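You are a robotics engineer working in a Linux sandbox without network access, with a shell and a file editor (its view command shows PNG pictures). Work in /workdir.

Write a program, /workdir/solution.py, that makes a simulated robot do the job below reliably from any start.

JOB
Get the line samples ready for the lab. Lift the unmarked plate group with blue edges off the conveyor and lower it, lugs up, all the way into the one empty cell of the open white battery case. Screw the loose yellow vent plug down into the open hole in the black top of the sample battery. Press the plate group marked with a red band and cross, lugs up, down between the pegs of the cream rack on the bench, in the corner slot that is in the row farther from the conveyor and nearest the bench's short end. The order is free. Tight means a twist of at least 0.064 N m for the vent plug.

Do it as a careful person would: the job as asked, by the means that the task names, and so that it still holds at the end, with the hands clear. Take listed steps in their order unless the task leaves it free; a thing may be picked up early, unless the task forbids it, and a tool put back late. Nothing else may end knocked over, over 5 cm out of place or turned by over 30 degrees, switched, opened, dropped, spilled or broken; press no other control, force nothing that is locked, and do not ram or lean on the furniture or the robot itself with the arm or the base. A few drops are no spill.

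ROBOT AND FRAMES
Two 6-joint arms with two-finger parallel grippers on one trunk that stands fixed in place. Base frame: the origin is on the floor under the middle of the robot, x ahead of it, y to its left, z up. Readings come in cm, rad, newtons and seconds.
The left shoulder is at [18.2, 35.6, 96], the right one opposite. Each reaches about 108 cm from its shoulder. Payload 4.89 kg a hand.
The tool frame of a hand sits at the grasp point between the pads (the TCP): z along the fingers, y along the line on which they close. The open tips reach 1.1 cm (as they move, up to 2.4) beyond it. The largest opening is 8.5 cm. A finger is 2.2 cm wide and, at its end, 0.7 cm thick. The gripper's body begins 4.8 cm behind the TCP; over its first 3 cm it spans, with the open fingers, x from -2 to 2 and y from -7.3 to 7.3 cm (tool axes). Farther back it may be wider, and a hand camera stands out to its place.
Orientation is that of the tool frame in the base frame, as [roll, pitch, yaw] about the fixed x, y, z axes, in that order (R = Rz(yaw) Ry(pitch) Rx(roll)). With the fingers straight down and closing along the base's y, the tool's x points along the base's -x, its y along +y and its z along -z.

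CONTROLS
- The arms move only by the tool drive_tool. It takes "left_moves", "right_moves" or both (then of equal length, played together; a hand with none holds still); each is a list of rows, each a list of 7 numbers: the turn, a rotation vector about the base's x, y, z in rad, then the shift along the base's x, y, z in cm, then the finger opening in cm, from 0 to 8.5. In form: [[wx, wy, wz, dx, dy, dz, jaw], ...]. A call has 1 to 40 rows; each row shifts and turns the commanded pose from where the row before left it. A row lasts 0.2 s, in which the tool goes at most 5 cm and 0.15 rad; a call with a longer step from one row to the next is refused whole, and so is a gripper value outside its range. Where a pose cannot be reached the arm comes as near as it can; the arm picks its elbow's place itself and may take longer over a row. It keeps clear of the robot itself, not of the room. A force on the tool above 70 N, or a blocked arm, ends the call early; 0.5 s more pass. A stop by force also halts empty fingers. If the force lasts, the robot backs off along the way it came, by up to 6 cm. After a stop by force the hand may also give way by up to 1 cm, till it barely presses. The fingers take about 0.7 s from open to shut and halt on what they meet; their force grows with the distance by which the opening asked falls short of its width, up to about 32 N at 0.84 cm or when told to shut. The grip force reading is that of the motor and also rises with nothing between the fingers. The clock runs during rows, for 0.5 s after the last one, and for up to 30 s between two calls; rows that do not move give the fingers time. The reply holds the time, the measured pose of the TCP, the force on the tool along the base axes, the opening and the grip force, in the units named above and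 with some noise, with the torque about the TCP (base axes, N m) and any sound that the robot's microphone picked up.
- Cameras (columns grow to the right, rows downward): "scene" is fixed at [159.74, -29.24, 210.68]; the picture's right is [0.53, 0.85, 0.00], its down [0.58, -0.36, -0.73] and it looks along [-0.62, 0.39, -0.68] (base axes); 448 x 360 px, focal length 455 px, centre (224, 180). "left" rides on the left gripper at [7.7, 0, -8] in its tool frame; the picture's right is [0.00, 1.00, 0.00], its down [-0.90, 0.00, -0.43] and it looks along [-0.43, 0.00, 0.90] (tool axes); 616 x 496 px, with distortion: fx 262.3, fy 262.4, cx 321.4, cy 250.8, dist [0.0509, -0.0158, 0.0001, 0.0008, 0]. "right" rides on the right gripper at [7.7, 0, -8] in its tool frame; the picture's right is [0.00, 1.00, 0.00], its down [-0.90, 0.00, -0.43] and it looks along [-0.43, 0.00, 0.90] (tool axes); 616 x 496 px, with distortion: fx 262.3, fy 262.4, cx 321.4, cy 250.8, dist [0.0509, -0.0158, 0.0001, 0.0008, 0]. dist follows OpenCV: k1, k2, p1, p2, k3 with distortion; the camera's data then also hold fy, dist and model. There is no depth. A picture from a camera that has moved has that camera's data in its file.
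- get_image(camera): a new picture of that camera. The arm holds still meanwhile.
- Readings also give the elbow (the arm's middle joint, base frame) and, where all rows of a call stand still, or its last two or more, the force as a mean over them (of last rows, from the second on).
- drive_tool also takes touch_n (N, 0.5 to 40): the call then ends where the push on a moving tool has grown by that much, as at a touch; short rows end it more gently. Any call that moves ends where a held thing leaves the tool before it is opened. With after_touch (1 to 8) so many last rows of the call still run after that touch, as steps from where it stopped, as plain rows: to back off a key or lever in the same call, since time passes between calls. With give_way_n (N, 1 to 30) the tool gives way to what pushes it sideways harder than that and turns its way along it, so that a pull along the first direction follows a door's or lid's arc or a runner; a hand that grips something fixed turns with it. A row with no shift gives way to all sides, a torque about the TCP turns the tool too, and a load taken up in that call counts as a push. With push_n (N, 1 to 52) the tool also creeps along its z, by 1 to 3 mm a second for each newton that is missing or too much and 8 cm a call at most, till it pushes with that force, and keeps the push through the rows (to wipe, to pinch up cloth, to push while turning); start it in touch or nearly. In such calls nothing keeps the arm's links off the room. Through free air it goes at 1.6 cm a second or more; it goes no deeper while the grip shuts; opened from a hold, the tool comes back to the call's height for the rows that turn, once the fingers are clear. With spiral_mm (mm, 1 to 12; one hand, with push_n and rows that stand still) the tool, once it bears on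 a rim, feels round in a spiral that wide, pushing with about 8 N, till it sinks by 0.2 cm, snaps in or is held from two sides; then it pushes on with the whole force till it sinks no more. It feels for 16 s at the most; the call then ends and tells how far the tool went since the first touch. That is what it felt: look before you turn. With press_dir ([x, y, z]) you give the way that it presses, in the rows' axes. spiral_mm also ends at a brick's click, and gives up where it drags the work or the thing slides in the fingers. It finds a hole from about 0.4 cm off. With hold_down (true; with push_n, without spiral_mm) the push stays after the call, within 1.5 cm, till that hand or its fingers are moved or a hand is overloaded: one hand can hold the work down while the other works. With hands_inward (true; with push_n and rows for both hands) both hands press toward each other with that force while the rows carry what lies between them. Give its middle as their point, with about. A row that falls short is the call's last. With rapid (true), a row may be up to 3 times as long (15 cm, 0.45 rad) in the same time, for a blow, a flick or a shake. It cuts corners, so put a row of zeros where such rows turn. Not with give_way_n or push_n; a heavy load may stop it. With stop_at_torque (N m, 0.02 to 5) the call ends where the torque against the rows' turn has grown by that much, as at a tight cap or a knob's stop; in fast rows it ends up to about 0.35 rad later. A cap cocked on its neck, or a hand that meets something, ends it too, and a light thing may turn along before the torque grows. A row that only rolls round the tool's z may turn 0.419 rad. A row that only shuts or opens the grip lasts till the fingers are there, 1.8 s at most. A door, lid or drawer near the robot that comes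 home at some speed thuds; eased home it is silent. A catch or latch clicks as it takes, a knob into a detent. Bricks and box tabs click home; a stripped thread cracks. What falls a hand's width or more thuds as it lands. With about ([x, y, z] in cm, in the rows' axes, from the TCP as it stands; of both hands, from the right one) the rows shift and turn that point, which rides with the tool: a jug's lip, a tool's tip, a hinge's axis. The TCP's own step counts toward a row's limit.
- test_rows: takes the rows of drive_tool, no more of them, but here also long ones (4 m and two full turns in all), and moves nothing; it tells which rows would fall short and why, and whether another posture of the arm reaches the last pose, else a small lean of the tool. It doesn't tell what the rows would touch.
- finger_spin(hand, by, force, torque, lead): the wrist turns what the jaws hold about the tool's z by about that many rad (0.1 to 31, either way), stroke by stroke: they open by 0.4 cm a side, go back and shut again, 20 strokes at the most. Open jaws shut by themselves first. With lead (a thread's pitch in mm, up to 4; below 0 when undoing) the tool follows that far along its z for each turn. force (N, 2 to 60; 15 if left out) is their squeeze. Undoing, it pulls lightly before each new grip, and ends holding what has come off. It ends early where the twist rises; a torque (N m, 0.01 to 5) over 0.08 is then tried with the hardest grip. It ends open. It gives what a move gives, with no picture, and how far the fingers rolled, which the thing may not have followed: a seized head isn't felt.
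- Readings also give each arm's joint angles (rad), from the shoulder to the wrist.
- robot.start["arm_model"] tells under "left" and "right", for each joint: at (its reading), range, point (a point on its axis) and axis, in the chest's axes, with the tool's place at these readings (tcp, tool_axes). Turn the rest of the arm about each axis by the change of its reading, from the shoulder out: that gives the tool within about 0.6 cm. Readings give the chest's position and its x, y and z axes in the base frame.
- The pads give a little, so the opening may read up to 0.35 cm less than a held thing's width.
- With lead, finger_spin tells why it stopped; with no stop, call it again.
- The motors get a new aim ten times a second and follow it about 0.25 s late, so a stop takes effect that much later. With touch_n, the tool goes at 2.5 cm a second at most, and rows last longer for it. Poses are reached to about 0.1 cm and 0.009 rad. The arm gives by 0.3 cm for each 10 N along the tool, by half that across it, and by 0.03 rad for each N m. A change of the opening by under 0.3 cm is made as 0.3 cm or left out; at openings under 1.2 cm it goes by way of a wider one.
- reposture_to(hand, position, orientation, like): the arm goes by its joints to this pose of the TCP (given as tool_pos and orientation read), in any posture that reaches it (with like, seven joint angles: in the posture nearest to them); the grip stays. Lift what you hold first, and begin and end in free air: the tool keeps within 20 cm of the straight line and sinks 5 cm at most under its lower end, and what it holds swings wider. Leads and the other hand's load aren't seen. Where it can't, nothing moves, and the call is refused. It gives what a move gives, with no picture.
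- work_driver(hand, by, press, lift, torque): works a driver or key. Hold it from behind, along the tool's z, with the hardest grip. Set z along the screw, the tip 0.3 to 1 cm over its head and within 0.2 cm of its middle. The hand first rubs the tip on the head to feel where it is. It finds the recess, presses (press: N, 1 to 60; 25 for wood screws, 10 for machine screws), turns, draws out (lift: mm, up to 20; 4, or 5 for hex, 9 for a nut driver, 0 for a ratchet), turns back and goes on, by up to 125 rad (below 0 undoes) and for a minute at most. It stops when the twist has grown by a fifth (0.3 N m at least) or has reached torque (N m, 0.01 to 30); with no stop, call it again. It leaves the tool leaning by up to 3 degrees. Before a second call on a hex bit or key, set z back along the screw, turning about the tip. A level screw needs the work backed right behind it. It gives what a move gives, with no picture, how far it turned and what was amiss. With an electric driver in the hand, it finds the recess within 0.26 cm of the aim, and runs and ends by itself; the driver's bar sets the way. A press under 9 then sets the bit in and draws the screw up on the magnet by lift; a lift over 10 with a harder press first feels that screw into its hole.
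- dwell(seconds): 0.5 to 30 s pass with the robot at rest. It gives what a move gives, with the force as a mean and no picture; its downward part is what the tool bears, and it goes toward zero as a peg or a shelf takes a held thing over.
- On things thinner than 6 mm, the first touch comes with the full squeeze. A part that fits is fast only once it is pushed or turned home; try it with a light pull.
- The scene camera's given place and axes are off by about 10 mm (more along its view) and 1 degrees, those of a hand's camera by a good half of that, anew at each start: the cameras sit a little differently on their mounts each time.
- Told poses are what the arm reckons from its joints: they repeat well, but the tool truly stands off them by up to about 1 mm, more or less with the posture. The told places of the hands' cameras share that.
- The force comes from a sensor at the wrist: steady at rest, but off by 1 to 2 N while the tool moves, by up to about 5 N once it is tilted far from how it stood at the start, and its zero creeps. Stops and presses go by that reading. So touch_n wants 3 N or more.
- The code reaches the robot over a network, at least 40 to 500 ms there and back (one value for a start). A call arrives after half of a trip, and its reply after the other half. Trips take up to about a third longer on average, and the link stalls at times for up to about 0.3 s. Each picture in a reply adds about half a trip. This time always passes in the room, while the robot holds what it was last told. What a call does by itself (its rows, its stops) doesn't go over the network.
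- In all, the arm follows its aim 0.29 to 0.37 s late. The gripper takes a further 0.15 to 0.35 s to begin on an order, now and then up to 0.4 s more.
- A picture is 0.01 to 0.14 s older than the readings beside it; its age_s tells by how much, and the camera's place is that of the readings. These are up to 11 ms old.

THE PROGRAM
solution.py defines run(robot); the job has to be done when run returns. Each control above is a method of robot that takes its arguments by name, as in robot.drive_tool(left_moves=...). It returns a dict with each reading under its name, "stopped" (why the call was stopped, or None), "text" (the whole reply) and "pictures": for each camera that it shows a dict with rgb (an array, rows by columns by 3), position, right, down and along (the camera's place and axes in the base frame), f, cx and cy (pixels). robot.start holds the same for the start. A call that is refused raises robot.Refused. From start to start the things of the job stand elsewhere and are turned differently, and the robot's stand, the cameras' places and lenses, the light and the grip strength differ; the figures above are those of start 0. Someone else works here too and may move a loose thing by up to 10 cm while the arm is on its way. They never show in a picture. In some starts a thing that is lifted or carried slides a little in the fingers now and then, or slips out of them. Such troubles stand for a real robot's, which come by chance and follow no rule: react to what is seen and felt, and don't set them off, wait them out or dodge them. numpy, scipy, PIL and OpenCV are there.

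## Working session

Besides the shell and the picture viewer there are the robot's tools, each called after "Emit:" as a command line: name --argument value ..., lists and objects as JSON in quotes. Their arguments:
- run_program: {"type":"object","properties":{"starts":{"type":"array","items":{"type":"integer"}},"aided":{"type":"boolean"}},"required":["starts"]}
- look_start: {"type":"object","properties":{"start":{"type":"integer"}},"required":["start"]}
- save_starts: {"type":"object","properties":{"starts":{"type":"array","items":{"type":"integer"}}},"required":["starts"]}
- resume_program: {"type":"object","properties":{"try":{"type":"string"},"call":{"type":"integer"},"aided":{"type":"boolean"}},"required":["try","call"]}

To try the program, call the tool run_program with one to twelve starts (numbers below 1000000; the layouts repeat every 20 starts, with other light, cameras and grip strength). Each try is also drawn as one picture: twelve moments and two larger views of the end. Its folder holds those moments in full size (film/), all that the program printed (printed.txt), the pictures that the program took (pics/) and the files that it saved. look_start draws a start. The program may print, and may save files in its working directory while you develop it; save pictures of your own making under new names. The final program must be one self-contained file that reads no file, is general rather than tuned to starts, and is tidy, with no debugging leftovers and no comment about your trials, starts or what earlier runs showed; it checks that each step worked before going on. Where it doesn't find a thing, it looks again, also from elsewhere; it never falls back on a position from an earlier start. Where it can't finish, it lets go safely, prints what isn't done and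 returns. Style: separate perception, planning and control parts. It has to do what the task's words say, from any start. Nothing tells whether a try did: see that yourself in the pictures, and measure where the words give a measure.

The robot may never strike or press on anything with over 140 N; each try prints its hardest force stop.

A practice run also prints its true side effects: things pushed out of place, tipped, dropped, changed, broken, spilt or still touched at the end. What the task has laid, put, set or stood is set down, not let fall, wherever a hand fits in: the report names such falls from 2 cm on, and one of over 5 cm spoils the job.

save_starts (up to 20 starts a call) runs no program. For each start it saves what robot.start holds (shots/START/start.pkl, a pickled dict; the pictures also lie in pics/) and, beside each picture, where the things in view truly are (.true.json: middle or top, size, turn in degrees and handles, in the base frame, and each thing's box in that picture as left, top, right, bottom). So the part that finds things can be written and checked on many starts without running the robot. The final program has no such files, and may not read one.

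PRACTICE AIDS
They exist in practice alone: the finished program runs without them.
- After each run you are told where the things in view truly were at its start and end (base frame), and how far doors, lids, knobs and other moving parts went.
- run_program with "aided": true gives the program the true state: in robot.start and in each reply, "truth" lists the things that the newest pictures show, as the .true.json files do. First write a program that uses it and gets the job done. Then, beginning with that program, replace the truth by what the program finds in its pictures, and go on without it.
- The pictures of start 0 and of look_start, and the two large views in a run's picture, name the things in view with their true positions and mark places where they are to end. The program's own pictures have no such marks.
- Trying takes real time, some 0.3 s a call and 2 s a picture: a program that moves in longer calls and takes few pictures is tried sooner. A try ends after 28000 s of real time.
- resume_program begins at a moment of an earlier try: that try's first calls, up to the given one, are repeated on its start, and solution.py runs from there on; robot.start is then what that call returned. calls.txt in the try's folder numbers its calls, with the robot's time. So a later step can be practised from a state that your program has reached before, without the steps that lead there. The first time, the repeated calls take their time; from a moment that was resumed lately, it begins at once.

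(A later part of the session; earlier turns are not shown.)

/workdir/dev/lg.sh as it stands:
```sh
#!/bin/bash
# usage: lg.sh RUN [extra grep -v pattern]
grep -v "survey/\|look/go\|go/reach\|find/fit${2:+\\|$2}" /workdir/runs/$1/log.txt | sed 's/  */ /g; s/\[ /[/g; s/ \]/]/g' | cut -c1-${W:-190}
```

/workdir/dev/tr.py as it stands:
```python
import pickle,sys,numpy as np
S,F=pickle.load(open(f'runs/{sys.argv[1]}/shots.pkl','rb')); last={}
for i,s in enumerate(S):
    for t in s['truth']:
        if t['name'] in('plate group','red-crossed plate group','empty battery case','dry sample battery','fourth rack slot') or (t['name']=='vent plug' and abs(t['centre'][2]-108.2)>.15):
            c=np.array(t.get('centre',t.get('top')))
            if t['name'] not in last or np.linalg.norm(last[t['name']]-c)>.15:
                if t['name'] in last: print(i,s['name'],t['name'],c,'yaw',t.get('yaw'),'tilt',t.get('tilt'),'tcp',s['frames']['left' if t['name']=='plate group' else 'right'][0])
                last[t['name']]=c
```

```bash
cd /workdir; W=210 dev/lg.sh 023_start8 'screw/' | grep -n "" | sed -n 1,400p | grep -i "enter\|fit\|PRINT\|line_up" | cut -d: -f2- | head -120
```

```text
 fit refit/fit [12, 13] [90.75 5.03 90.] 45.5 pitch -0.0 moved [0.02 0.02 0.] 0.50/0.38/312 
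 fit is_done [12, 13] [75.73 5.57 92.04] 45.5 pitch -0.0 moved [0.1 -0.16 1.24] 0.05/0.00/305 
 fit refit/fit [14, 15] [34.99 3.92 90.] 45.3 pitch -0.0 moved [0.02 -0.04 0.] 0.76/0.68/295 ERR red-cross [-0.13 0.02 0.05] 0.3 tilt 0
 fit confirm/fit [16] [34.98 3.94 90.] 45.0 pitch -0.0 moved [0. 0.02 0.] 0.66/0.62/136 ERR red-cross [-0.13 0.04 0.05] 0.0 tilt 0
 fit measure_hold/<genexpr> [17] [75.54 5.76 98.53] 45.3 pitch 0.1 moved [0. 0.04 0.] 0.79/0.53/209 ERR red-cross [-0.06 -0.01 -0.02] 0.3 tilt 0
 fit measure_hold/<genexpr> [17] [75.5 5.73 98.53] 45.3 pitch 0.4 moved [-0.06 0.04 1.] 0.79/0.51/208 ERR red-cross [-0.07 -0.01 -0.02] 0.3 tilt 0
 fit measure_hold/<genexpr> [17] [75.52 5.77 96.76] 45.3 pitch 0.1 moved [0. 0.06 0.23] 0.67/0.00/216 ERR red-cross [-0.05 0. -1.79] 0.3 tilt 0
 fit confirm/fit [17] [90.58 5.03 90.] 45.4 pitch -0.0 moved [-0.12 0.12 0.] 0.52/0.43/115 
#43 94 r enter/reach/move [75.36 5.39 108.41] 46/20.1 F [0.2 0.9 -12.2] T [-0.12 0.08 -0.02] g 3.8 44.3 
#44 95 r work/enter/feel [75.36 5.39 108.42] 46/20.1 F [0.5 0.8 -12.] T [-0.13 0.11 -0.02] g 3.8 43.4 
#45 97 r work/enter/shift [75.39 5.38 107.08] 46/20.1 F [0.1 0.8 -13.1] T [-0.08 0.01 -0.04] g 3.8 44.3 {'touch_n': 4} TOUCH
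#46 99 r work/enter/feel [75.38 5.38 107.06] 46/20.1 F [0.3 0.6 -12.6] T [-0.08 0.05 -0.02] g 3.8 43.9 
#47 100 r work/enter/shift [75.41 5.37 108.36] 46/20.1 F [0.3 0. -12.4] T [-0.01 0.05 -0.01] g 3.8 43.7 
#48 101 r enter/reach/move [75.24 5.2 108.38] 46/20.1 F [0.5 0.4 -12.7] T [-0.06 0.08 0.] g 3.8 43.8 
#49 102 r work/enter/feel [75.23 5.21 108.37] 46/20.1 F [0.3 0.1 -12.9] T [-0.01 0.04 0.] g 3.8 43.9 
#50 104 r work/enter/shift [75.21 5.18 107.31] 46/20.0 F [0.1 0.8 -10.5] T [-0.05 0.02 -0.01] g 3.8 43.8 {'touch_n': 4} TOUCH
#51 105 r work/enter/feel [75.22 5.19 107.31] 46/20.0 F [-0.4 0.2 -9.1] T [-0.35 0.27 -0.04] g 3.8 44.0 
#52 106 r work/enter/shift [75.26 5.21 108.29] 46/20.0 F [0.2 0.1 -13.1] T [0. 0.01 -0.01] g 3.8 43.4 
#53 107 r enter/reach/move [75.14 5.53 108.45] 45/19.8 F [0.1 0.4 -12.6] T [-0.05 0.04 -0.01] g 3.8 43.8 
#54 108 r work/enter/feel [75.14 5.52 108.47] 45/19.9 F [0.1 0.4 -12.6] T [-0.05 0.03 -0.01] g 3.8 43.6 
#55 111 r work/enter/shift [75.14 5.46 105.52] 45/19.8 F [0.4 0.6 -12.6] T [-0.08 0.05 -0.01] g 3.8 43.8 {'touch_n': 4} 
 fit refit/fit [18, 19] [90.71 5.01 90.] 45.6 pitch -0.0 moved [-0.04 0.02 0.] 0.49/0.16/256 
 fit refit/fit [26, 27] [90.66 5. 90.] 45.5 pitch -0.0 moved [-0.08 0.06 0.] 0.49/0.13/268 
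PRINT Trying to press the red-marked plate group into the rack: no free way for the right hand.
 fit refit/fit [30, 31] [90.71 4.96 90.] 45.6 pitch -0.0 moved [-0.08 -0. 0.] 0.48/0.16/266 
 fit refit/fit [38, 39] [90.68 5.01 90.] 45.5 pitch -0.0 moved [-0.04 0.06 0.] 0.49/0.12/264 
PRINT Trying to press the red-marked plate group into the rack: no free way for the right hand.
 fit refit/fit [42, 43] [90.68 4.99 90.] 45.4 pitch -0.0 moved [-0.06 0.04 0.] 0.50/0.12/266 
 fit refit/fit [50, 51] [90.66 5.03 90.] 45.5 pitch -0.0 moved [-0.02 0.14 0.] 0.48/0.12/263 
PRINT Trying to press the red-marked plate group into the rack: no free way for the right hand.
 fit refit/fit [54, 55] [90.71 4.98 90.] 45.4 pitch -0.0 moved [-0.02 0.08 0.] 0.49/0.12/266 
 fit refit/fit [62, 63] [90.66 5. 90.] 45.4 pitch -0.0 moved [-0.08 0.08 0.] 0.49/0.15/266 
PRINT Trying to press the red-marked plate group into the rack: no free way for the right hand.
 fit refit/fit [66, 67] [90.74 4.98 90.] 45.5 pitch -0.0 moved [-0.04 0.02 0.] 0.50/0.13/267 
 fit refit/fit [74, 75] [90.71 5.01 90.] 45.5 pitch -0.0 moved [-0.02 0.04 0.] 0.49/0.17/263 
PRINT Trying to press the red-marked plate group into the rack: no free way for the right hand.
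 fit refit/fit [78, 79] [65.66 -20.52 90.] 2.3 pitch -0.0 moved [-0.02 -0.02 0.] 0.54/0.39/399 ERR dry sampl [-0.14 -0.01 0.05] 0.3 tilt 0
 fit is_done [78, 79] [54.23 -18.71 107.4] 0.0 pitch -0.0 moved [0. 0. 0.] 0.00/0.00/40 
 fit refit/fit [80, 81] [55.77 2.11 90.] 0.0 pitch -0.0 moved [0.04 -0.04 0.] 0.90/0.91/48 ERR vent plug [-0.13 0.01 0.] -45.0 tilt 0
 fit confirm/fit [82] [55.81 2.03 90.] 0.0 pitch -0.0 moved [0.04 -0.08 0.] 0.85/0.85/24 ERR vent plug [-0.09 -0.07 0.] -45.0 tilt 0
 fit confirm/fit [83] [65.55 -20.73 90.] 2.4 pitch -0.0 moved [-0.12 -0.2 0.] 0.39/0.30/179 ERR dry sampl [-0.26 -0.21 0.05] 0.4 tilt 0
 fit work [83] [53.92 -19.2 111.19] 60.7 pitch -0.3 moved [-0.53 0.06 0.26] 0.94/0.95/10 ERR vent plug [-0.49 0.05 0.19] -34.3 tilt 1
 fit refit/fit [84, 85] [65.66 -20.52 90.] 2.3 pitch -0.0 moved [0. 0. 0.] 0.59/0.49/374 ERR dry sampl [-0.04 -0.01 0.05] 0.3 tilt 0
 fit is_done [84, 85] [54.35 -18.82 107.78] 0.0 pitch -0.0 moved [0.12 -0.11 0.38] 0.67/0.66/39 ERR vent plug [0.05 -0.02 0.38] -5.0 tilt 0
 fit refit/fit [86, 87] [61.31 20.19 90.] 45.0 pitch -0.0 moved [0. 0. 0.] 0.84/0.57/547 ERR empty bat [0.07 -0.08 0.] 0.0 tilt 0
 fit refit/fit [88, 89] [100.49 61.22 92.] 44.3 pitch -0.0 moved [-0.12 -0. 0.] 0.83/0.80/305 ERR plate gro [0.08 -0.05 0.05] -0.7 tilt 0
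 fit confirm/fit [90] [100.32 61.23 92.] 45.5 pitch -0.0 moved [-0.12 0.13 0.] 0.82/0.76/118 ERR plate gro [-0.04 0.08 0.05] 0.5 tilt 0
 fit measure_hold/<genexpr> [91, 92, 93] [62.77 21.73 108.76] -44.9 pitch 0.4 moved [-0.05 -0.07 -0.4] 0.62/0.57/318 ERR plate gro [-0.06 0.08 -0.39] 0.1 tilt 0
 fit measure_hold/<genexpr> [91, 92, 93] [62.76 21.72 108.76] -44.9 pitch 0.4 moved [-0.05 -0.07 0.6] 0.62/0.57/318 ERR plate gro [-0.06 0.07 -0.39] 0.1 tilt 0
 fit measure_hold/<genexpr> [91, 92, 93] [62.73 21.76 106.89] -44.9 pitch 0.7 moved [-0.1 -0.08 -0.27] 0.50/0.45/310 ERR plate gro [-0.05 0.07 -2.26] 0.1 tilt 0
 fit confirm/fit [91, 92] [61.15 20.06 90.] 44.8 pitch -0.0 moved [-0.2 0.02 0.] 0.84/0.79/336 ERR empty bat [-0.13 -0.06 0.] -0.2 tilt 0
#256 562 l enter/reach/move [62.26 22.17 120.38] -45/50.3 F [0.3 -0.4 -12.1] T [0.08 0.05 -0.04] g 3.8 43.0 
#257 563 l work/enter/feel [62.26 22.16 120.38] -45/50.3 F [0.3 -0.3 -12.] T [0.08 0.06 -0.05] g 3.8 42.7 
#258 566 l work/enter/shift [62.28 22.19 118.33] -45/50.3 F [0. -0.1 -13.3] T [0.01 0.01 -0.06] g 3.8 43.3 {'touch_n': 4} TOUCH
#259 567 l work/enter/feel [62.31 22.21 118.35] -45/50.3 F [-0.2 -0.5 -13.1] T [0.05 -0.06 -0.01] g 3.8 43.7 
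#260 568 l work/enter/shift [62.35 22.15 120.4] -45/50.3 F [0. -0.2 -13.] T [0.01 -0.04 -0.07] g 3.8 43.9 
#261 569 l enter/reach/move [62.08 22.13 120.29] -45/50.4 F [0.4 -0.1 -12.4] T [0.07 0.06 -0.1] g 3.8 42.8 
#262 570 l enter/reach/move [62.08 22.05 120.44] -45/50.2 F [0.2 0.2 -12.5] T [0.03 0.02 -0.09] g 3.8 43.4 
#263 571 l work/enter/feel [62.08 22.05 120.44] -45/50.2 F [0.3 -0.1 -12.9] T [0.01 -0.01 -0.08] g 3.8 43.3 
#264 572 l work/enter/shift [62.19 22.08 119.83] -45/50.1 F [0.3 -0.7 -11.1] T [0.06 0.1 -0.04] g 3.8 42.9 {'touch_n': 4} TOUCH
#265 574 l work/enter/feel [62.14 22.06 119.84] -45/50.1 F [0. 0. -11.7] T [0.07 0.01 -0.05] g 3.8 43.4 
#266 574 l work/enter/shift [62.12 22.09 120.31] -45/50.2 F [-0.1 -0.1 -13.3] T [-0.01 -0.06 -0.05] g 3.8 43.2 
#267 575 l enter/reach/move [61.97 21.86 120.4] -45/50.4 F [0.4 0. -13.] T [-0.01 -0.01 -0.1] g 3.8 43.5 
#268 576 l work/enter/feel [61.98 21.86 120.4] -45/50.4 F [0.6 -0.1 -13.] T [0. 0.01 -0.11] g 3.8 43.8 
#269 578 l work/enter/shift [62.02 21.89 119.86] -45/50.2 F [0.4 -0.3 -11.3] T [0.15 0.05 -0.05] g 3.8 42.8 {'touch_n': 4} TOUCH
#270 579 l work/enter/feel [62.03 21.87 119.87] -45/50.3 F [0.3 -0.2 -11.9] T [0.07 0.06 -0.07] g 3.8 43.4 
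#271 580 l work/enter/shift [62. 21.88 120.37] -45/50.4 F [0.4 -0.6 -12.9] T [0.04 0.02 -0.07] g 3.8 43.7 
#272 581 l enter/reach/move [61.86 21.68 120.37] -45/50.2 F [0.7 -0.3 -12.8] T [0.05 0.05 -0.1] g 3.8 43.4 
#273 582 l work/enter/feel [61.86 21.69 120.36] -45/50.2 F [0.7 -0.2 -12.8] T [0.04 0.04 -0.1] g 3.8 43.3 
#274 584 l work/enter/shift [61.87 21.74 119.85] -45/50.1 F [0.1 -0.5 -11.2] T [0.07 0.06 -0.04] g 3.8 43.6 {'touch_n': 4} TOUCH
#275 585 l work/enter/feel [61.87 21.74 119.86] -45/50.2 F [0.2 -0.1 -12.] T [0.07 0.04 -0.06] g 3.8 43.5 
#276 586 l work/enter/shift [61.84 21.75 120.35] -45/50.2 F [0.1 0.2 -12.8] T [-0.01 -0.02 -0.07] g 3.8 43.5 
#277 586 l enter/reach/move [61.61 21.77 120.37] -45/50.2 F [0.6 0. -12.5] T [0.05 0.05 -0.1] g 3.8 43.0 
#278 588 l work/enter/feel [61.61 21.77 120.36] -45/50.2 F [0.4 -0.1 -12.4] T [0.06 0.04 -0.08] g 3.8 44.0 
#279 589 l work/enter/shift [61.65 21.8 119.83] -45/50.0 F [0.4 0.3 -11.2] T [0.13 0.15 -0.13] g 3.8 43.2 {'touch_n': 4} TOUCH
#280 590 l work/enter/feel [61.66 21.82 119.88] -45/50.4 F [0. -0.2 -11.] T [0.05 0.05 -0.05] g 3.8 43.5 
#281 591 l work/enter/shift [61.61 21.81 120.29] -45/50.4 F [0.1 -0.6 -12.8] T [0.06 0. -0.04] g 3.8 43.4 
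#282 592 l enter/reach/move [61.54 21.62 120.37] -46/50.1 F [0.4 -0.5 -12.6] T [0.06 0.02 -0.07] g 3.8 43.0 
#283 593 l work/enter/feel [61.54 21.62 120.37] -46/50.2 F [0.3 0. -12.7] T [0.01 0.01 -0.09] g 3.8 43.3 
#284 594 l work/enter/shift [61.53 21.67 119.86] -45/50.1 F [0.4 -0.9 -11.1] T [0.05 0.07 -0.02] g 3.8 43.0 {'touch_n': 4} TOUCH
#285 596 l work/enter/feel [61.52 21.57 119.82] -45/50.1 F [0.1 -0.3 -12.5] T [0.05 -0.01 -0.06] g 3.8 43.1 
#286 596 l work/enter/shift [61.54 21.61 120.39] -45/50.1 F [0.6 -0.3 -12.9] T [0.02 0. -0.09] g 3.8 43.5 
#287 598 l enter/reach/move [61.36 21.51 120.2] -45/50.5 F [0.5 0.1 -12.7] T [0.02 0.02 -0.11] g 3.8 43.1 
#288 599 l enter/reach/move [61.39 21.43 120.28] -45/50.2 F [0.5 -0.1 -12.8] T [0.03 0.03 -0.09] g 3.8 43.3 
#289 600 l work/enter/feel [61.4 21.44 120.31] -45/50.2 F [0.2 -0.6 -12.4] T [0.1 0.03 -0.03] g 3.8 43.6 
#290 602 l work/enter/shift [61.39 21.44 119.83] -45/50.1 F [0.3 -0.5 -11.3] T [0.12 0.05 -0.03] g 3.8 43.4 {'touch_n': 4} TOUCH
#291 603 l work/enter/feel [61.38 21.43 119.85] -45/50.2 F [0.5 -0.4 -12.1] T [0.1 0.07 -0.05] g 3.8 43.7 
#292 604 l work/enter/shift [61.3 21.44 120.28] -45/50.2 F [0.3 -0.2 -12.9] T [0.01 -0.01 -0.08] g 3.8 42.7 
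#293 605 l enter/reach/move [61.58 21.54 120.37] -45/50.0 F [0.5 0.1 -12.7] T [0.02 0.01 -0.09] g 3.8 43.3 
#294 606 l work/enter/feel [61.6 21.56 120.39] -45/50.0 F [0.1 -0.4 -12.9] T [0.03 -0.04 -0.04] g 3.8 43.4 
#295 607 l work/enter/shift [61.63 21.61 119.82] -45/50.0 F [0. -0.7 -11.3] T [0.05 0.06 -0.02] g 3.8 43.4 {'touch_n': 4} TOUCH
#296 608 l work/enter/feel [61.63 21.61 119.84] -45/50.0 F [0.1 -0.4 -12.1] T [0.1 0.04 -0.04] g 3.8 43.9 
#297 609 l work/enter/shift [61.63 21.53 120.3] -45/50.0 F [0.1 -0.4 -12.7] T [0.03 -0.01 -0.06] g 3.8 44.1 
PRINT Trying to lower the blue-edged plate group into the case: the blue-edged plate group does not go in.
 fit refit/fit [94, 95] [61.34 20.22 90.] 45.0 pitch -0.0 moved [0.04 -0. 0.] 0.87/0.81/519 ERR empty bat [0.11 -0.08 0.] 0.0 tilt 0
 fit refit/fit [96, 97] [100.55 61.22 92.] 43.3 pitch -0.0 moved [0.04 -0.04 0.] 0.83/0.80/302 ERR plate gro [0.05 -0.02 0.05] -0.7 tilt 0
 fit confirm/fit [98] [100.38 61.14 92.] 44.2 pitch -0.0 moved [-0.18 0.06 0.] 0.86/0.81/117 ERR plate gro [-0.13 0.04 0.05] 0.2 tilt 0
 fit measure_hold/<genexpr> [99, 100, 101] [62.89 21.76 108.72] -45.1 pitch 0.1 moved [-0.1 -0.07 -0.43] 0.59/0.54/310 ERR plate gro [-0.03 0.02 -0.43] -0.1 tilt 0
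 fit measure_hold/<genexpr> [99, 100, 101] [62.9 21.76 108.72] -45.1 pitch 0.1 moved [-0.1 -0.06 0.57] 0.59/0.53/310 ERR plate gro [-0.03 0.02 -0.43] -0.1 tilt 0
 fit measure_hold/<genexpr> [99, 100, 101] [62.79 21.87 106.93] -45.1 pitch 1.0 moved [-0.25 -0.06 -0.23] 0.48/0.42/309 ERR plate gro [-0.03 0.02 -2.23] -0.1 tilt 0
 fit confirm/fit [99, 100] [61.15 20.03 90.] 44.7 pitch -0.0 moved [-0.26 -0. 0.] 0.83/0.80/335 ERR empty bat [-0.15 -0.08 0.] -0.3 tilt 0
#323 673 l enter/reach/move [62.41 22.16 120.28] -45/49.7 F [-0.1 -0.1 -12.3] T [0.06 -0.01 -0.04] g 3.8 43.3 
#324 674 l enter/reach/move [62.38 22.17 120.39] -45/50.1 F [0.2 -0.3 -12.4] T [0.07 0.02 -0.05] g 3.8 43.1 
#325 675 l work/enter/feel [62.38 22.17 120.39] -45/50.1 F [0.1 -0.3 -12.6] T [0.05 0. -0.06] g 3.8 43.2 
#326 676 l work/enter/shift [62.4 22.17 120.15] -45/50.1 F [0.4 -0.4 -13.] T [0.02 -0.03 -0.06] g 3.8 43.1 {'touch_n': 4} TOUCH
#327 678 l work/enter/feel [62.39 22.17 120.15] -45/50.1 F [0.1 -0.3 -12.8] T [0.03 -0.04 -0.05] g 3.8 43.7 
#328 679 l work/enter/shift [62.36 22.14 120.35] -45/50.1 F [-0.2 -0.3 -12.9] T [0.02 -0.07 -0.04] g 3.8 43.0 
#329 680 l enter/reach/move [62.14 22.12 120.46] -45/50.1 F [0.5 -0.4 -12.9] T [0.02 0.02 -0.08] g 3.8 43.0 
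#330 680 l enter/reach/move [62.06 22.13 120.35] -46/49.9 F [0.2 -0.6 -12.7] T [0.06 -0.01 -0.04] g 3.8 43.4 
#331 682 l work/enter/feel [62.06 22.12 120.34] -46/49.9 F [0.2 -0.6 -12.7] T [0.06 -0.01 -0.03] g 3.8 43.8 
#332 683 l work/enter/shift [62.06 22.18 119.57] -46/50.0 F [-0.3 -0.6 -11.8] T [-0.11 -0.06 -0.05] g 3.8 43.4 {'touch_n': 4} TOUCH
#333 684 l work/enter/feel [62.06 22.06 119.58] -46/49.9 F [-0.2 -0.3 -12.] T [0.04 0. -0.04] g 3.8 42.9 
#334 686 l work/enter/shift [62.05 22.09 120.35] -46/49.9 F [0.1 -0.2 -13.2] T [-0.02 -0.07 -0.07] g 3.8 43.1 
#335 686 l enter/reach/move [61.91 22.3 120.33] -45/50.2 F [0.2 -0.7 -12.8] T [0.07 -0.02 -0.03] g 3.8 43.2 
#336 688 l work/enter/feel [61.92 22.29 120.35] -45/50.2 F [0. -0.6 -12.8] T [0.05 -0.05 -0.03] g 3.8 42.9 
#337 689 l work/enter/shift [61.96 22.26 119.59] -45/50.3 F [0.5 -0.8 -11.7] T [-0.01 -0.03 -0.02] g 3.8 43.3 {'touch_n': 4} TOUCH
#338 690 l work/enter/feel [61.92 22.24 119.59] -45/50.4 F [0.5 -0.5 -12.3] T [0.04 -0.09 -0.04] g 3.8 43.0 
#339 691 l work/enter/shift [61.85 22.22 120.32] -45/50.2 F [0.1 -0.2 -13.] T [0. -0.05 -0.06] g 3.8 43.3 
#340 692 l enter/reach/move [62.18 22.32 120.45] -46/50.0 F [-0.4 0. -13.1] T [-0.02 -0.08 -0.04] g 3.8 42.8 
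#341 693 l enter/reach/move [62.11 22.19 120.32] -45/49.9 F [-0.1 -0.5 -12.4] T [0.07 0. -0.03] g 3.8 43.8 
```

```bash
cd /workdir; W=220 dev/lg.sh 021_start4 'screw/' | head -30; grep -n "carry\|lift" runs/021_start4/log.txt | head; cat runs/021_start4/printed.txt | head -20; ls runs/021_start4; python dev/tr.py 021_start4
```

```text
 fit refit/fit [12, 13] [97.84 -1.97 90.] 45.4 pitch -0.0 moved [-0.14 0.06 0.] 0.56/0.30/290 
 fit is_done [12, 13] [82.59 -1.64 90.71] 45.4 pitch -0.0 moved [-0.22 -0.16 -0.09] 0.05/0.00/283 
 fit refit/fit [14, 15] [42.11 4.61 90.] 45.6 pitch -0.0 moved [0.04 0.04 0.] 0.72/0.64/287 ERR red-cross [0.08 0.08 0.05] 0.6 tilt 0
 fit refit/fit [16] [42.12 4.57 90.] 44.9 pitch -0.0 moved [-0.02 -0.04 0.] 0.77/0.32/74 ERR red-cross [0.06 0.04 0.05] -0.1 tilt 0
#38 97 r work/take/move [42.38 4.77 102.05] 46/-20.1 F [0.6 1. -0.2] T [-0.14 0.1 -0.01] g 7.0 0.1 {'touch_n': 6} 
#39 99 r work/take/grip [42.34 4.8 102.05] 45/-20.1 F [-0.4 2.2 -0.1] T [-0.22 0.14 -0.01] g 3.8 25.7 
#40 102 r work/lift/move [42.28 4.75 111.96] 46/-20.1 F [0.9 0.8 -13.1] T [-0.11 0.13 -0.03] g 3.8 26.1 
PRINT Trying to press the red-marked plate group into the rack: the right hand stopped in row 14 (right hand): the held thing left the tool; the commanded pose is now the measured one.
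#42 109 r recover/let_go/grip [58.6 1.2 118.8] -34/-19.7 F [-0.4 0.1 -1.] T [0.02 -0.01 -0.02] g 7.0 0.0 
 fit refit/fit [17, 18] [97.85 -1.96 90.] 45.5 pitch -0.0 moved [0.02 -0. 0.] 0.55/0.34/269 
 fit is_done [17, 18] [83.46 -1.47 90.52] 45.5 pitch -0.0 moved [0.5 -0.65 -0.28] 0.05/0.00/306 
 fit refit/fit [19, 20] [40.5 4.77 90.] 47.4 pitch -0.0 moved [-0.98 1.29 0.] 0.05/0.00/313 
PRINT Trying to press the red-marked plate group into the rack: no free way for the right hand.
#67 158 r recover/let_go/grip [45.46 -3.66 134.04] 57/-14.7 F [0.4 0.4 -0.1] T [-0.06 0.05 -0.01] g 7.0 0.0 
 fit refit/fit [29, 30] [97.85 -1.99 90.] 45.4 pitch -0.0 moved [-0.02 -0.02 0.] 0.54/0.25/267 
 fit is_done [29, 30] [83.09 -1.28 92.21] 45.4 pitch -0.0 moved [0.39 -0.25 1.41] 0.06/0.00/304 
 fit refit/fit [31, 32] [40.71 4.61 90.] 42.8 pitch -0.0 moved [-1.02 0.94 0.] 0.05/0.00/313 
PRINT Trying to press the red-marked plate group into the rack: no free way for the right hand.
#92 210 r recover/let_go/grip [45.45 -3.7 134.02] 57/-15.3 F [0.9 0. -0.3] T [0. 0.12 -0.04] g 7.0 0.1 
 fit refit/fit [41, 42] [97.84 -1.97 90.] 45.4 pitch -0.0 moved [-0. 0.02 0.] 0.55/0.24/267 
 fit is_done [41, 42] [83.12 -1.25 92.16] 45.4 pitch -0.0 moved [0.42 -0.27 1.36] 0.05/0.00/305 
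 fit refit/fit [43, 44] [40.58 4.64 90.] 42.9 pitch -0.0 moved [-1.1 1.06 0.] 0.05/0.00/313 
PRINT Trying to press the red-marked plate group into the rack: no free way for the right hand.
#117 262 r recover/let_go/grip [45.51 -3.71 134.04] 57/-14.9 F [0.3 0.4 -0.4] T [-0.07 0.03 -0.02] g 7.0 0.1 
 fit refit/fit [53, 54] [97.82 -1.96 90.] 45.5 pitch -0.0 moved [0. 0.02 0.] 0.55/0.35/271 
 fit is_done [53, 54] [83.49 -1.48 90.52] 45.5 pitch -0.0 moved [0.54 -0.7 -0.28] 0.05/0.00/307 
 fit refit/fit [55, 56] [40.67 4.66 90.] 49.2 pitch -0.0 moved [-0.9 1.11 0.] 0.05/0.00/286 
PRINT Trying to press the red-marked plate group into the rack: no free way for the right hand.
#142 317 r recover/let_go/grip [45.54 -3.69 134.03] 57/-15.2 F [0.3 0.1 0.1] T [0. 0.02 -0.03] g 7.0 0.1 
 fit refit/fit [65, 66] [97.82 -1.99 90.] 45.4 pitch -0.0 moved [-0.02 -0.02 0.] 0.55/0.30/271 
44:#40 102 r work/lift/move [ 42.28   4.75 111.96] 46/-20.1 F [  0.9   0.8 -13.1] T [-0.11  0.13 -0.03] g 3.8 26.1  
137:#159 354 r work/lift/move [ 62.8   -4.81 113.72] 73/4.9 F [-0.7 -0.5 -0.5] T [ 0.09 -0.12 -0.03] g 2.64 26.0  
Trying to press the red-marked plate group into the rack: the right hand stopped in row 14 (right hand): the held thing left the tool; the commanded pose is now the measured one.
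Trying to press the red-marked plate group into the rack: no free way for the right hand.
Trying to press the red-marked plate group into the rack: no free way for the right hand.
Trying to press the red-marked plate group into the rack: no free way for the right hand.
Trying to press the red-marked plate group into the rack: no free way for the right hand.
Trying to lower the blue-edged plate group into the case: the pictures do not show all cells of the case.
Trying to lower the blue-edged plate group into the case: the pictures do not show all cells of the case.
Trying to lower the blue-edged plate group into the case: the pictures do not show all cells of the case.
Trying to lower the blue-edged plate group into the case: the pictures do not show all cells of the case.
Trying to lower the blue-edged plate group into the case: the pictures do not show all cells of the case.
Trying to lower the blue-edged plate group into the case: the pictures do not show all cells of the case.
Not done: press the red-marked plate group into the rack; lower the blue-edged plate group into the case.
calls.txt
film
film.png
log.txt
pics
printed.txt
shots.pkl
solution.py
17 is_done/locate/look red-crossed plate group [57.5  4.8 97.7] yaw -30.0 tilt 20 tcp [ 81.04  -1.36 110.39]
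72 work vent plug [ 87.6 -31.6 111.9] yaw 13.0 tilt 0 tcp [ 87.62 -31.45 113.68]
```

Emit:
run_program --starts '[4,9,10,11,12,13]' --aided true

```text
start 4: the program ran to its end; ended at 679 s after 284 calls; force stops 0; side effects: none; picture: runs/024_start4/film.png
truly, at the start (base frame, cm): plate group middle [107.5, 54.2, 99.5], turned 45.0 degrees; dry sample battery middle [81.3, -21.9, 99.6], turned 44.0 degrees; red-crossed plate group middle [42.1, 4.5, 97.5], turned 45.0 degrees; fourth rack slot top [82.7, -1.4, 90.8], turned 45.0 degrees; vent plug middle [71.8, -15.3, 108.2], turned 44.0 degrees; vent plug middle [75.0, -18.6, 108.2], turned 44.0 degrees; vent plug middle [78.2, -21.8, 108.2], turned 44.0 degrees; vent plug middle [62.9, -4.9, 90.8], turned 45.0 degrees; vent plug middle [81.3, -25.1, 108.2], turned 44.0 degrees; vent plug middle [84.5, -28.3, 108.2], turned 44.0 degrees; white plate group middle [60.3, 12.8, 97.9], turned 135.0 degrees
truly, at the end (base frame, cm): plate group middle [69.8, 22.5, 97.9], turned -45.0 degrees; dry sample battery middle [80.6, -22.7, 99.6], turned 48.0 degrees; red-crossed plate group middle [38.1, 0.6, 95.9], turned 134.0 degrees; fourth rack slot top [82.7, -1.4, 90.8], turned 45.0 degrees
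truly, parts that move: tamper foot slides from 0 (shut) to 28 (open) mm: -0 at the start, -0 to -0 on the way, -0 at the end; slat belt slides from 0 (shut) to 520 (open) mm: -0 at the start, -0 to -0 on the way, -0 at the end
Trying to press the red-marked plate group into the rack: the red-marked plate group does not show in the hand as it should.
Trying to press the red-marked plate group into the rack: no free way for the right hand.
Trying to press the red-marked plate group into the rack: no free way for the right hand.
Trying to press the red-marked plate group into the rack: no free way for the right hand.
Trying to press the red-marked plate group into the rack: no free way for the right hand.
Trying to screw the vent plug into the sample battery: the right hand stopped in row 12 (right hand): the held thing left the tool; the commanded pose is now the measured one.
Trying to lower the blue-edged plate group into the case: the left hand stopped in row 6 (left hand): the held thing left the tool; the commanded pose is now the measured one.
Not done: press the red-marked plate group into the rack.

start 9: the program ran to its end; ended at 412 s after 167 calls; force stops 0; side effects: none; picture: runs/024_start9/film.png
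truly, at the start (base frame, cm): plate group middle [111.0, 50.6, 99.5], turned 45.0 degrees; dry sample battery middle [76.9, -25.9, 99.6], turned 54.0 degrees; red-crossed plate group middle [46.7, -5.7, 97.5], turned 45.0 degrees; vent plug middle [66.4, -21.0, 108.2], turned 54.0 degrees; vent plug middle [70.1, -23.7, 108.2], turned 54.0 degrees; vent plug middle [73.8, -26.4, 108.2], turned 54.0 degrees
truly, at the end (base frame, cm): plate group middle [74.3, 12.2, 97.9], turned -45.0 degrees; dry sample battery middle [76.9, -25.9, 99.6], turned 54.0 degrees; red-crossed plate group middle [86.1, -4.9, 98.3], turned 45.0 degrees; fourth rack slot top [86.3, -5.0, 90.8], turned 45.0 degrees; vent plug middle [66.4, -21.0, 108.2], turned 54.0 degrees; vent plug middle [70.1, -23.7, 108.2], turned 54.0 degrees; vent plug middle [73.8, -26.4, 108.2], turned 54.0 degrees
truly, parts that move: tamper foot slides from 0 (shut) to 28 (open) mm: -0 at the start, -0 to -0 on the way, -0 at the end; slat belt slides from 0 (shut) to 520 (open) mm: -0 at the start, -0 to -0 on the way, -0 at the end; top bench drawer slides from 0 (shut) to 380 (open) mm: 0 at the start, 0 to 0 on the way, 0 at the end
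Trying to press the red-marked plate group into the rack: the right hand stopped in row 2 (right hand): the held thing left the tool; the commanded pose is now the measured one.
The job is done.

start 10: the program ran to its end; ended at 378 s after 168 calls; force stops 0; side effects: none; picture: runs/024_start10/film.png
truly, at the start (base frame, cm): plate group middle [107.5, 54.1, 99.5], turned 45.0 degrees; dry sample battery middle [69.6, -28.7, 99.6], turned -126.0 degrees; red-crossed plate group middle [43.4, 3.2, 97.5], turned 45.0 degrees; fourth rack slot top [82.7, -1.4, 90.8], turned 45.0 degrees; vent plug middle [65.4, -22.9, 108.2], turned -126.0 degrees; vent plug middle [69.1, -25.5, 108.2], turned -126.0 degrees; vent plug middle [72.8, -28.2, 108.2], turned -126.0 degrees; vent plug middle [76.5, -30.8, 108.2], turned -126.0 degrees; vent plug middle [62.9, -5.0, 90.8], turned 45.0 degrees; vent plug middle [80.2, -33.5, 108.2], turned -126.0 degrees; white plate group middle [61.6, 11.5, 97.9], turned 135.0 degrees
truly, at the end (base frame, cm): plate group middle [71.2, 21.3, 97.9], turned -45.0 degrees; dry sample battery middle [69.6, -28.7, 99.6], turned -126.0 degrees; red-crossed plate group middle [82.5, -1.4, 98.3], turned 45.0 degrees; fourth rack slot top [82.7, -1.4, 90.8], turned 45.0 degrees; vent plug middle [61.7, -20.3, 108.2], turned 89.0 degrees; vent plug middle [65.4, -22.9, 108.2], turned -126.0 degrees; vent plug middle [69.1, -25.5, 108.2], turned -126.0 degrees; vent plug middle [72.8, -28.2, 108.2], turned -126.0 degrees
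truly, parts that move: tamper foot slides from 0 (shut) to 28 (open) mm: -0 at the start, -0 to -0 on the way, -0 at the end; slat belt slides from 0 (shut) to 520 (open) mm: -0 at the start, -0 to -0 on the way, 0 at the end; top bench drawer slides from 0 (shut) to 380 (open) mm: 0 at the start, 0 to 0 on the way, 0 at the end
Trying to lower the blue-edged plate group into the case: the left hand stopped in row 6 (left hand): the held thing left the tool; the commanded pose is now the measured one.
The job is done.

start 11: the program ran to its end; ended at 621 s after 263 calls; force stops 0; side effects: none; picture: runs/024_start11/film.png
truly, at the start (base frame, cm): plate group middle [107.5, 54.1, 99.5], turned 45.0 degrees; dry sample battery middle [82.9, -34.9, 99.6], turned -136.0 degrees; red-crossed plate group middle [43.7, -1.6, 97.5], turned 45.0 degrees; fourth rack slot top [82.7, -1.4, 90.8], turned 45.0 degrees
truly, at the end (base frame, cm): plate group middle [71.1, 16.4, 97.9], turned -47.0 degrees; dry sample battery middle [82.9, -34.9, 99.6], turned -136.0 degrees; red-crossed plate group middle [69.8, -4.6, 94.3], turned 32.0 degrees; fourth rack slot top [82.7, -1.4, 90.8], turned 45.0 degrees
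truly, parts that move: tamper foot slides from 0 (shut) to 28 (open) mm: -0 at the start, -0 to -0 on the way, -0 at the end; slat belt slides from 0 (shut) to 520 (open) mm: -0 at the start, -0 to -0 on the way, -0 at the end; top bench drawer slides from 0 (shut) to 380 (open) mm: 0 at the start, 0 to 0 on the way, 0 at the end
Trying to press the red-marked plate group into the rack: the right hand stopped in row 20 (right hand): the held thing left the tool; the commanded pose is now the measured one.
Trying to press the red-marked plate group into the rack: no free way for the right hand.
Trying to press the red-marked plate group into the rack: no free way for the right hand.
Trying to press the red-marked plate group into the rack: no free way for the right hand.
Trying to press the red-marked plate group into the rack: no free way for the right hand.
Trying to screw the vent plug into the sample battery: the fingers met something on their way to the loose vent plug.
Trying to screw the vent plug into the sample battery: the fingers met something on their way to the loose vent plug.
Trying to screw the vent plug into the sample battery: the fingers met something on their way to the loose vent plug.
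Trying to screw the vent plug into the sample battery: the fingers met something on their way to the loose vent plug.
Trying to screw the vent plug into the sample battery: the fingers met something on their way to the loose vent plug.
Not done: press the red-marked plate group into the rack; screw the vent plug into the sample battery.

start 12: the program ran to its end; ended at 619 s after 299 calls; force stops 0; side effects: none; picture: runs/024_start12/film.png
truly, at the start (base frame, cm): plate group middle [111.0, 50.6, 99.5], turned 45.0 degrees; dry sample battery middle [81.5, -40.0, 99.6], turned 45.0 degrees; red-crossed plate group middle [46.2, -6.1, 97.5], turned 45.0 degrees; fourth rack slot top [86.3, -5.0, 90.8], turned 45.0 degrees; white plate group middle [64.4, 2.2, 97.9], turned 135.0 degrees; white plate group middle [67.6, 5.4, 97.9], turned 135.0 degrees; white plate group middle [70.8, 8.6, 97.9], turned 135.0 degrees; empty battery case middle [72.4, 10.2, 98.0], turned 135.0 degrees
truly, at the end (base frame, cm): plate group middle [99.3, 35.6, 94.9], turned 45.0 degrees; dry sample battery middle [81.4, -40.0, 99.6], turned 45.0 degrees; red-crossed plate group middle [86.2, -5.0, 98.3], turned 45.0 degrees; fourth rack slot top [86.3, -5.0, 90.8], turned 45.0 degrees; vent plug middle [71.8, -33.6, 108.2], turned 45.0 degrees; vent plug middle [75.0, -36.8, 108.2], turned 45.0 degrees
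truly, parts that move: tamper foot slides from 0 (shut) to 28 (open) mm: -0 at the start, -0 to -0 on the way, -0 at the end; slat belt slides from 0 (shut) to 520 (open) mm: -0 at the start, -0 to -0 on the way, -0 at the end; top bench drawer slides from 0 (shut) to 380 (open) mm: 0 at the start, 0 to 0 on the way, 0 at the end
Trying to screw the vent plug into the sample battery: no free way for the right hand.
Trying to screw the vent plug into the sample battery: no free way for the right hand.
Trying to screw the vent plug into the sample battery: no free way for the right hand.
Trying to screw the vent plug into the sample battery: no free way for the right hand.
Trying to lower the blue-edged plate group into the case: the left hand stopped in row 9 (left hand): the held thing left the tool; the commanded pose is now the measured one.
Trying to lower the blue-edged plate group into the case: no free way for the left hand.
Trying to lower the blue-edged plate group into the case: no free way for the left hand.
Trying to lower the blue-edged plate group into the case: no free way for the left hand.
Trying to lower the blue-edged plate group into the case: the blue-edged plate group was not found.
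Not done: screw the vent plug into the sample battery; lower the blue-edged plate group into the case.

start 13: the program ran to its end; ended at 485 s after 204 calls; force stops 0; side effects: none; picture: runs/024_start13/film.png
truly, at the start (base frame, cm): plate group middle [104.0, 57.7, 99.5], turned 45.0 degrees; dry sample battery middle [77.1, -30.9, 99.6], turned -21.0 degrees; red-crossed plate group middle [40.1, 1.9, 97.5], turned 45.0 degrees; fourth rack slot top [79.2, 2.1, 90.8], turned 45.0 degrees; tamper foot middle [74.0, 86.5, 110.5], slid to -0.0 (shut 0.0, open 2.8)
truly, at the end (base frame, cm): plate group middle [67.8, 19.8, 97.9], turned -45.0 degrees; dry sample battery middle [77.1, -30.9, 99.6], turned -21.0 degrees; red-crossed plate group middle [79.1, 1.9, 98.3], turned 46.0 degrees; fourth rack slot top [79.2, 2.1, 90.8], turned 45.0 degrees; vent plug middle [72.7, -36.5, 108.2], turned -21.0 degrees; vent plug middle [74.3, -32.3, 108.2], turned -21.0 degrees
truly, parts that move: tamper foot slides from 0 (shut) to 28 (open) mm: -0 at the start, -0 to -0 on the way, -0 at the end; slat belt slides from 0 (shut) to 520 (open) mm: -0 at the start, -0 to -0 on the way, -0 at the end; top bench drawer slides from 0 (shut) to 380 (open) mm: 0 at the start, 0 to 0 on the way, 0 at the end; middle bench drawer slides from 0 (shut) to 380 (open) mm: 0 at the start, 0 to 0 on the way, 0 at the end
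Trying to screw the vent plug into the sample battery: the sample battery does not show where it stood.
Trying to screw the vent plug into the sample battery: the sample battery does not show where it stood.
Trying to screw the vent plug into the sample battery: the sample battery does not show where it stood.
Trying to screw the vent plug into the sample battery: the sample battery does not show where it stood.
Trying to screw the vent plug into the sample battery: the sample battery does not show where it stood.
Not done: screw the vent plug into the sample battery.
```

```bash
cd /workdir; for s in 4 11; do echo "== $s"; W=230 dev/lg.sh 024_start$s 'screw/' | head -24; grep  "carry\|go/reach" runs/024_start$s/log.txt | sed 's/  */ /g' | grep "g 3\.[0-9]" | head -8; python dev/tr.py 024_start$s; done
```

```text
== 4
 fit refit/fit [12, 13] [97.82 -1.96 90.] 45.5 pitch -0.0 moved [-0.1 0.06 0.] 0.59/0.40/293 
 fit is_done [12, 13] [82.59 -1.63 91.08] 45.5 pitch -0.0 moved [-0.2 -0.16 0.28] 0.05/0.00/283 
 fit refit/fit [14, 15] [42.09 4.59 90.] 45.4 pitch -0.0 moved [0.02 0.02 0.] 0.73/0.63/288 ERR red-cross [0.06 0.07 0.05] 0.4 tilt 0
 fit confirm/fit [16] [42.15 4.6 90.] 45.0 pitch -0.0 moved [0.04 -0.04 0.] 0.76/0.30/74 ERR red-cross [0.1 0.04 0.05] 0.0 tilt 0
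#38 105 r work/take/move [42.31 4.77 101.93] 45/-19.9 F [0.7 0.7 -0.1] T [-0.1 0.11 -0.01] g 7.0 0.1 {'touch_n': 6} 
#39 108 r work/take/grip [42.32 4.77 101.94] 45/-19.9 F [0.9 0.9 -0.1] T [-0.1 -0.02 0.03] g 3.8 25.9 
#40 111 r work/lift/move [42.3 4.83 111.95] 46/-20.0 F [1. 0.8 -12.5] T [-0.08 0.11 -0.02] g 3.8 25.6 
 fit measure_hold/<genexpr> [17] [82.73 -0.73 98.38] -134.8 pitch -0.4 moved [-0.25 -0.26 -0.16] 0.14/0.00/29 ERR red-cross [-2.45 -0.36 0.45] 1.2 tilt 73
 fit measure_hold/<genexpr> [17] [82.61 -1.24 96.73] -134.8 pitch -2.7 moved [0.17 0.02 -0.83] 0.11/0.00/36 ERR red-cross [-2.37 -0.08 -1.12] 1.2 tilt 73
 fit measure_hold/<genexpr> [17] [81.53 -2.43 96.15] -134.8 pitch -6.5 moved [1.76 0.08 -0.59] 0.09/0.01/36 ERR red-cross [-1.4 -0.01 -1.7] 1.2 tilt 73
PRINT Trying to press the red-marked plate group into the rack: the red-marked plate group does not show in the hand as it should.
#46 136 r recover/put_back/move [42.3 4.88 105.93] 45/-19.8 F [0.3 0.6 -9.1] T [-0.2 0.2 -0.02] g 3.8 26.1 {'touch_n': 10} TOUCH
#47 138 r put_back/let_go/grip [42.3 4.88 105.93] 45/-19.8 F [0.8 1. -0.6] T [-0.15 0.12 0.] g 7.08 0.1 
#48 140 r let_go/back_off/move [42.24 4.81 111.99] 45/-20.2 F [0.7 1.2 -0.4] T [-0.18 0.11 0.] g 7.08 0.1 
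 fit refit/fit [18, 19] [97.84 -1.97 90.] 45.5 pitch -0.0 moved [-0. -0.02 0.] 0.56/0.35/271 
 fit is_done [18, 19] [83.44 -1.49 90.61] 45.5 pitch -0.0 moved [0.5 -0.65 -0.19] 0.05/0.00/306 
 fit refit/fit [20, 21] [43.01 5.54 90.] 47.0 pitch -0.0 moved [1.32 -0.04 0.] 0.13/0.00/285 
PRINT Trying to press the red-marked plate group into the rack: no free way for the right hand.
#73 191 r recover/let_go/grip [45.53 -3.67 133.95] 57/-14.9 F [0.5 0.7 -0.5] T [-0.12 0.07 -0.01] g 7.04 0.0 
 fit refit/fit [30, 31] [97.84 -1.97 90.] 45.4 pitch -0.0 moved [0. 0. 0.] 0.56/0.29/273 
 fit is_done [30, 31] [83.44 -1.46 90.71] 45.4 pitch -0.0 moved [0.5 -0.65 -0.09] 0.05/0.00/306 
 fit refit/fit [32, 33] [43.1 5.79 90.] 47.5 pitch -0.0 moved [1.56 0.06 0.] 0.13/0.00/287 
PRINT Trying to press the red-marked plate group into the rack: no free way for the right hand.
#98 245 r recover/let_go/grip [45.52 -3.64 134.02] 57/-15.0 F [0.7 0. 0.] T [0.01 0.1 -0.03] g 7.04 0.1 
#41 120 r go/reach/move [ 82.62 -1.12 111.08] -134/-20.8 F [ 8.4 12.9 -4.2] T [ 0.25 -0.22 -0.02] g 3.8 25.8 
#42 121 r go/reach/move [ 82.47 -1.39 110.54] -135/-20.5 F [11.6 17.9 -6.8] T [ 0.55 -0.38 -0.05] g 3.8 25.6 
#44 131 r go/reach/move [ 42.12 3.99 111.78] 45/-19.1 F [ 1.4 0.7 -12. ] T [-0.18 0.26 -0.03] g 3.8 26.3 
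#45 132 r go/reach/move [ 42.28 4.87 111.97] 45/-19.8 F [ 0.4 0.9 -12.4] T [-0.21 0.12 0. ] g 3.8 25.9 
#216 517 r go/reach/move [ 80.5 -22.63 122.74] -26/10.2 F [-0.4 0.3 0. ] T [-0.01 -0.06 -0.02] g 3.68 0.0 
#218 521 r go/reach/move [ 79.75 -23.76 122.58] 55/15.1 F [-1. -0.6 -0.4] T [ 0.13 -0.18 -0.03] g 3.68 0.1 
#220 525 r go/reach/move [ 37.97 -40.02 129.93] -0/0.4 F [0.4 0. 0.1] T [ 0.03 0.04 -0.02] g 3.68 0.1 
#250 594 l go/reach/move [ 69.35 22.92 122.19] -45/50.1 F [ 2. -0.3 -11.8] T [ 0.2 0.23 -0.13] g 3.8 25.8 
17 work dry sample battery [ 80.6 -22.7  99.6] yaw 48.0 tilt 0 tcp [ 82.47  -1.39 110.54]
17 work red-crossed plate group [ 81.3  -2.7 105.5] yaw -136.0 tilt 73 tcp [ 82.47  -1.39 110.54]
18 is_done/locate/look red-crossed plate group [38.1  0.6 95.9] yaw 134.0 tilt 90 tcp [ 81.03  -1.37 110.39]
74 is_done/locate/look vent plug [63.7 -3.4 90.8] yaw 46.0 tilt 0 tcp [ 79.9  -23.75 122.58]
78 work vent plug [ 87.6 -32.  111.8] yaw 12.0 tilt 0 tcp [ 87.58 -31.9  113.73]
86 is_done/locate/look plate group [107.3  53.9  99.5] yaw 45.0 tilt 0 tcp [ 70.12  19.26 121.47]
91 work/line_up/look plate group [ 69.9  22.4 116.6] yaw -45.0 tilt 0 tcp [ 69.4   22.91 122.22]
94 is_done/locate/look plate group [69.8 22.5 97.9] yaw -45.0 tilt 0 tcp [ 70.1   19.29 121.38]
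== 11
 fit refit/fit [12, 13] [97.82 -2.07 90.] 45.5 pitch -0.0 moved [0. 0.02 0.] 0.53/0.41/317 
 fit is_done [12, 13] [83.39 -1.62 90.57] 45.5 pitch -0.0 moved [0.45 -0.65 -0.23] 0.06/0.00/314 
 fit refit/fit [14, 15] [43.63 -1.58 90.] 45.0 pitch -0.0 moved [0. -0.02 0.] 0.75/0.66/286 ERR red-cross [-0.04 0.06 0.05] 0.0 tilt 0
 fit confirm/fit [16] [43.67 -1.6 90.] 45.0 pitch -0.0 moved [0.02 -0.04 0.] 0.68/0.60/136 ERR red-cross [-0.02 0.02 0.05] 0.0 tilt 0
#38 109 r work/take/move [43.4 -1.83 102.02] 45/20.2 F [0.7 0. 0.6] T [-0.03 0.11 -0.01] g 7.0 0.0 {'touch_n': 6} 
#39 112 r work/take/grip [43.41 -1.85 102.04] 45/20.2 F [0.4 0. 1.3] T [-0.15 0.23 -0.02] g 3.8 24.6 
#40 115 r work/lift/move [43.4 -1.74 112.01] 45/19.9 F [0.2 0.3 -12.2] T [-0.1 0.08 -0.05] g 3.8 24.7 
PRINT Trying to press the red-marked plate group into the rack: the right hand stopped in row 20 (right hand): the held thing left the tool; the commanded pose is now the measured one.
#42 124 r recover/let_go/grip [82.22 -1.76 111.13] 45/19.9 F [0.3 0.6 0.3] T [-0.09 0.07 -0.05] g 7.0 0.1 
 fit refit/fit [17, 18] [97.74 -2.07 90.] 45.4 pitch -0.0 moved [-0.06 0.06 0.] 0.37/0.23/300 
 fit is_done [17, 18] [82.57 -1.85 90.94] 45.4 pitch -0.0 moved [-0.25 -0.3 0.14] 0.21/0.07/311 
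 fit refit/fit [19, 20] [42.62 -0.06 90.] 40.4 pitch -0.0 moved [0.22 1.81 0.] 0.03/0.00/313 
PRINT Trying to press the red-marked plate group into the rack: no free way for the right hand.
#67 175 r recover/let_go/grip [45.58 -3.7 134.03] 57/-15.1 F [0.2 -0.6 -0.3] T [0.08 0.02 -0.02] g 7.0 0.0 
 fit refit/fit [29, 30] [97.84 -2.06 90.] 45.4 pitch -0.0 moved [0.08 -0.06 0.] 0.53/0.38/300 
 fit is_done [29, 30] [82.81 -2.44 89.98] 45.4 pitch -0.0 moved [-0.57 -0.83 -0.82] 0.06/0.00/314 
 fit refit/fit [31, 32] [42.54 -0.6 90.] 42.5 pitch -0.0 moved [-0.14 1.46 0.] 0.03/0.00/313 
PRINT Trying to press the red-marked plate group into the rack: no free way for the right hand.
#92 229 r recover/let_go/grip [45.53 -3.71 134.01] 57/-15.4 F [-0.1 -0.1 0.3] T [0.01 -0.05 0.01] g 7.0 0.1 
 fit refit/fit [41, 42] [97.84 -2.06 90.] 45.4 pitch -0.0 moved [0. 0. 0.] 0.54/0.42/300 
 fit is_done [41, 42] [82.86 -2.35 90.24] 45.4 pitch -0.0 moved [-0.47 -0.8 -0.56] 0.06/0.00/314 
 fit refit/fit [43, 44] [42.52 -0.66 90.] 42.4 pitch -0.0 moved [-0.2 1.43 0.] 0.04/0.00/298 
PRINT Trying to press the red-marked plate group into the rack: no free way for the right hand.
#117 284 r recover/let_go/grip [45.5 -3.63 134.02] 57/-15.0 F [-0.2 -0.3 0.] T [0.04 -0.03 0.01] g 7.0 0.1 
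#230 536 l go/reach/move [ 70.79 17.1 122.23] -46/51.9 F [ -1.8 -0.4 -13. ] T [ 0.02 -0.16 0.21] g 3.8 24.7 
17 is_done/locate/look red-crossed plate group [ 80.6  -2.5 102.5] yaw 45.0 tilt 0 tcp [ 81.04  -1.37 110.3 ]
18 is_done/locate/look red-crossed plate group [ 81.   -2.7 102.6] yaw 46.0 tilt 4 tcp [ 81.35  -4.51 110.02]
19 work/locate/look red-crossed plate group [69.9 -4.6 94.3] yaw 32.0 tilt 90 tcp [ 43.6   -1.66 114.63]
19 work/locate/look vent plug [62.5 -5.3 90.8] yaw 43.0 tilt 0 tcp [ 43.6   -1.66 114.63]
19 work/locate/look empty battery case [69.6 14.9 98. ] yaw 134.0 tilt 0 tcp [ 43.6   -1.66 114.63]
99 work/line_up/look plate group [ 71.4  16.3 115.1] yaw -46.0 tilt 2 tcp [ 70.75  17.12 122.25]
102 is_done/locate/look plate group [71.1 16.4 97.9] yaw -47.0 tilt 0 tcp [ 71.54  13.39 121.31]
```

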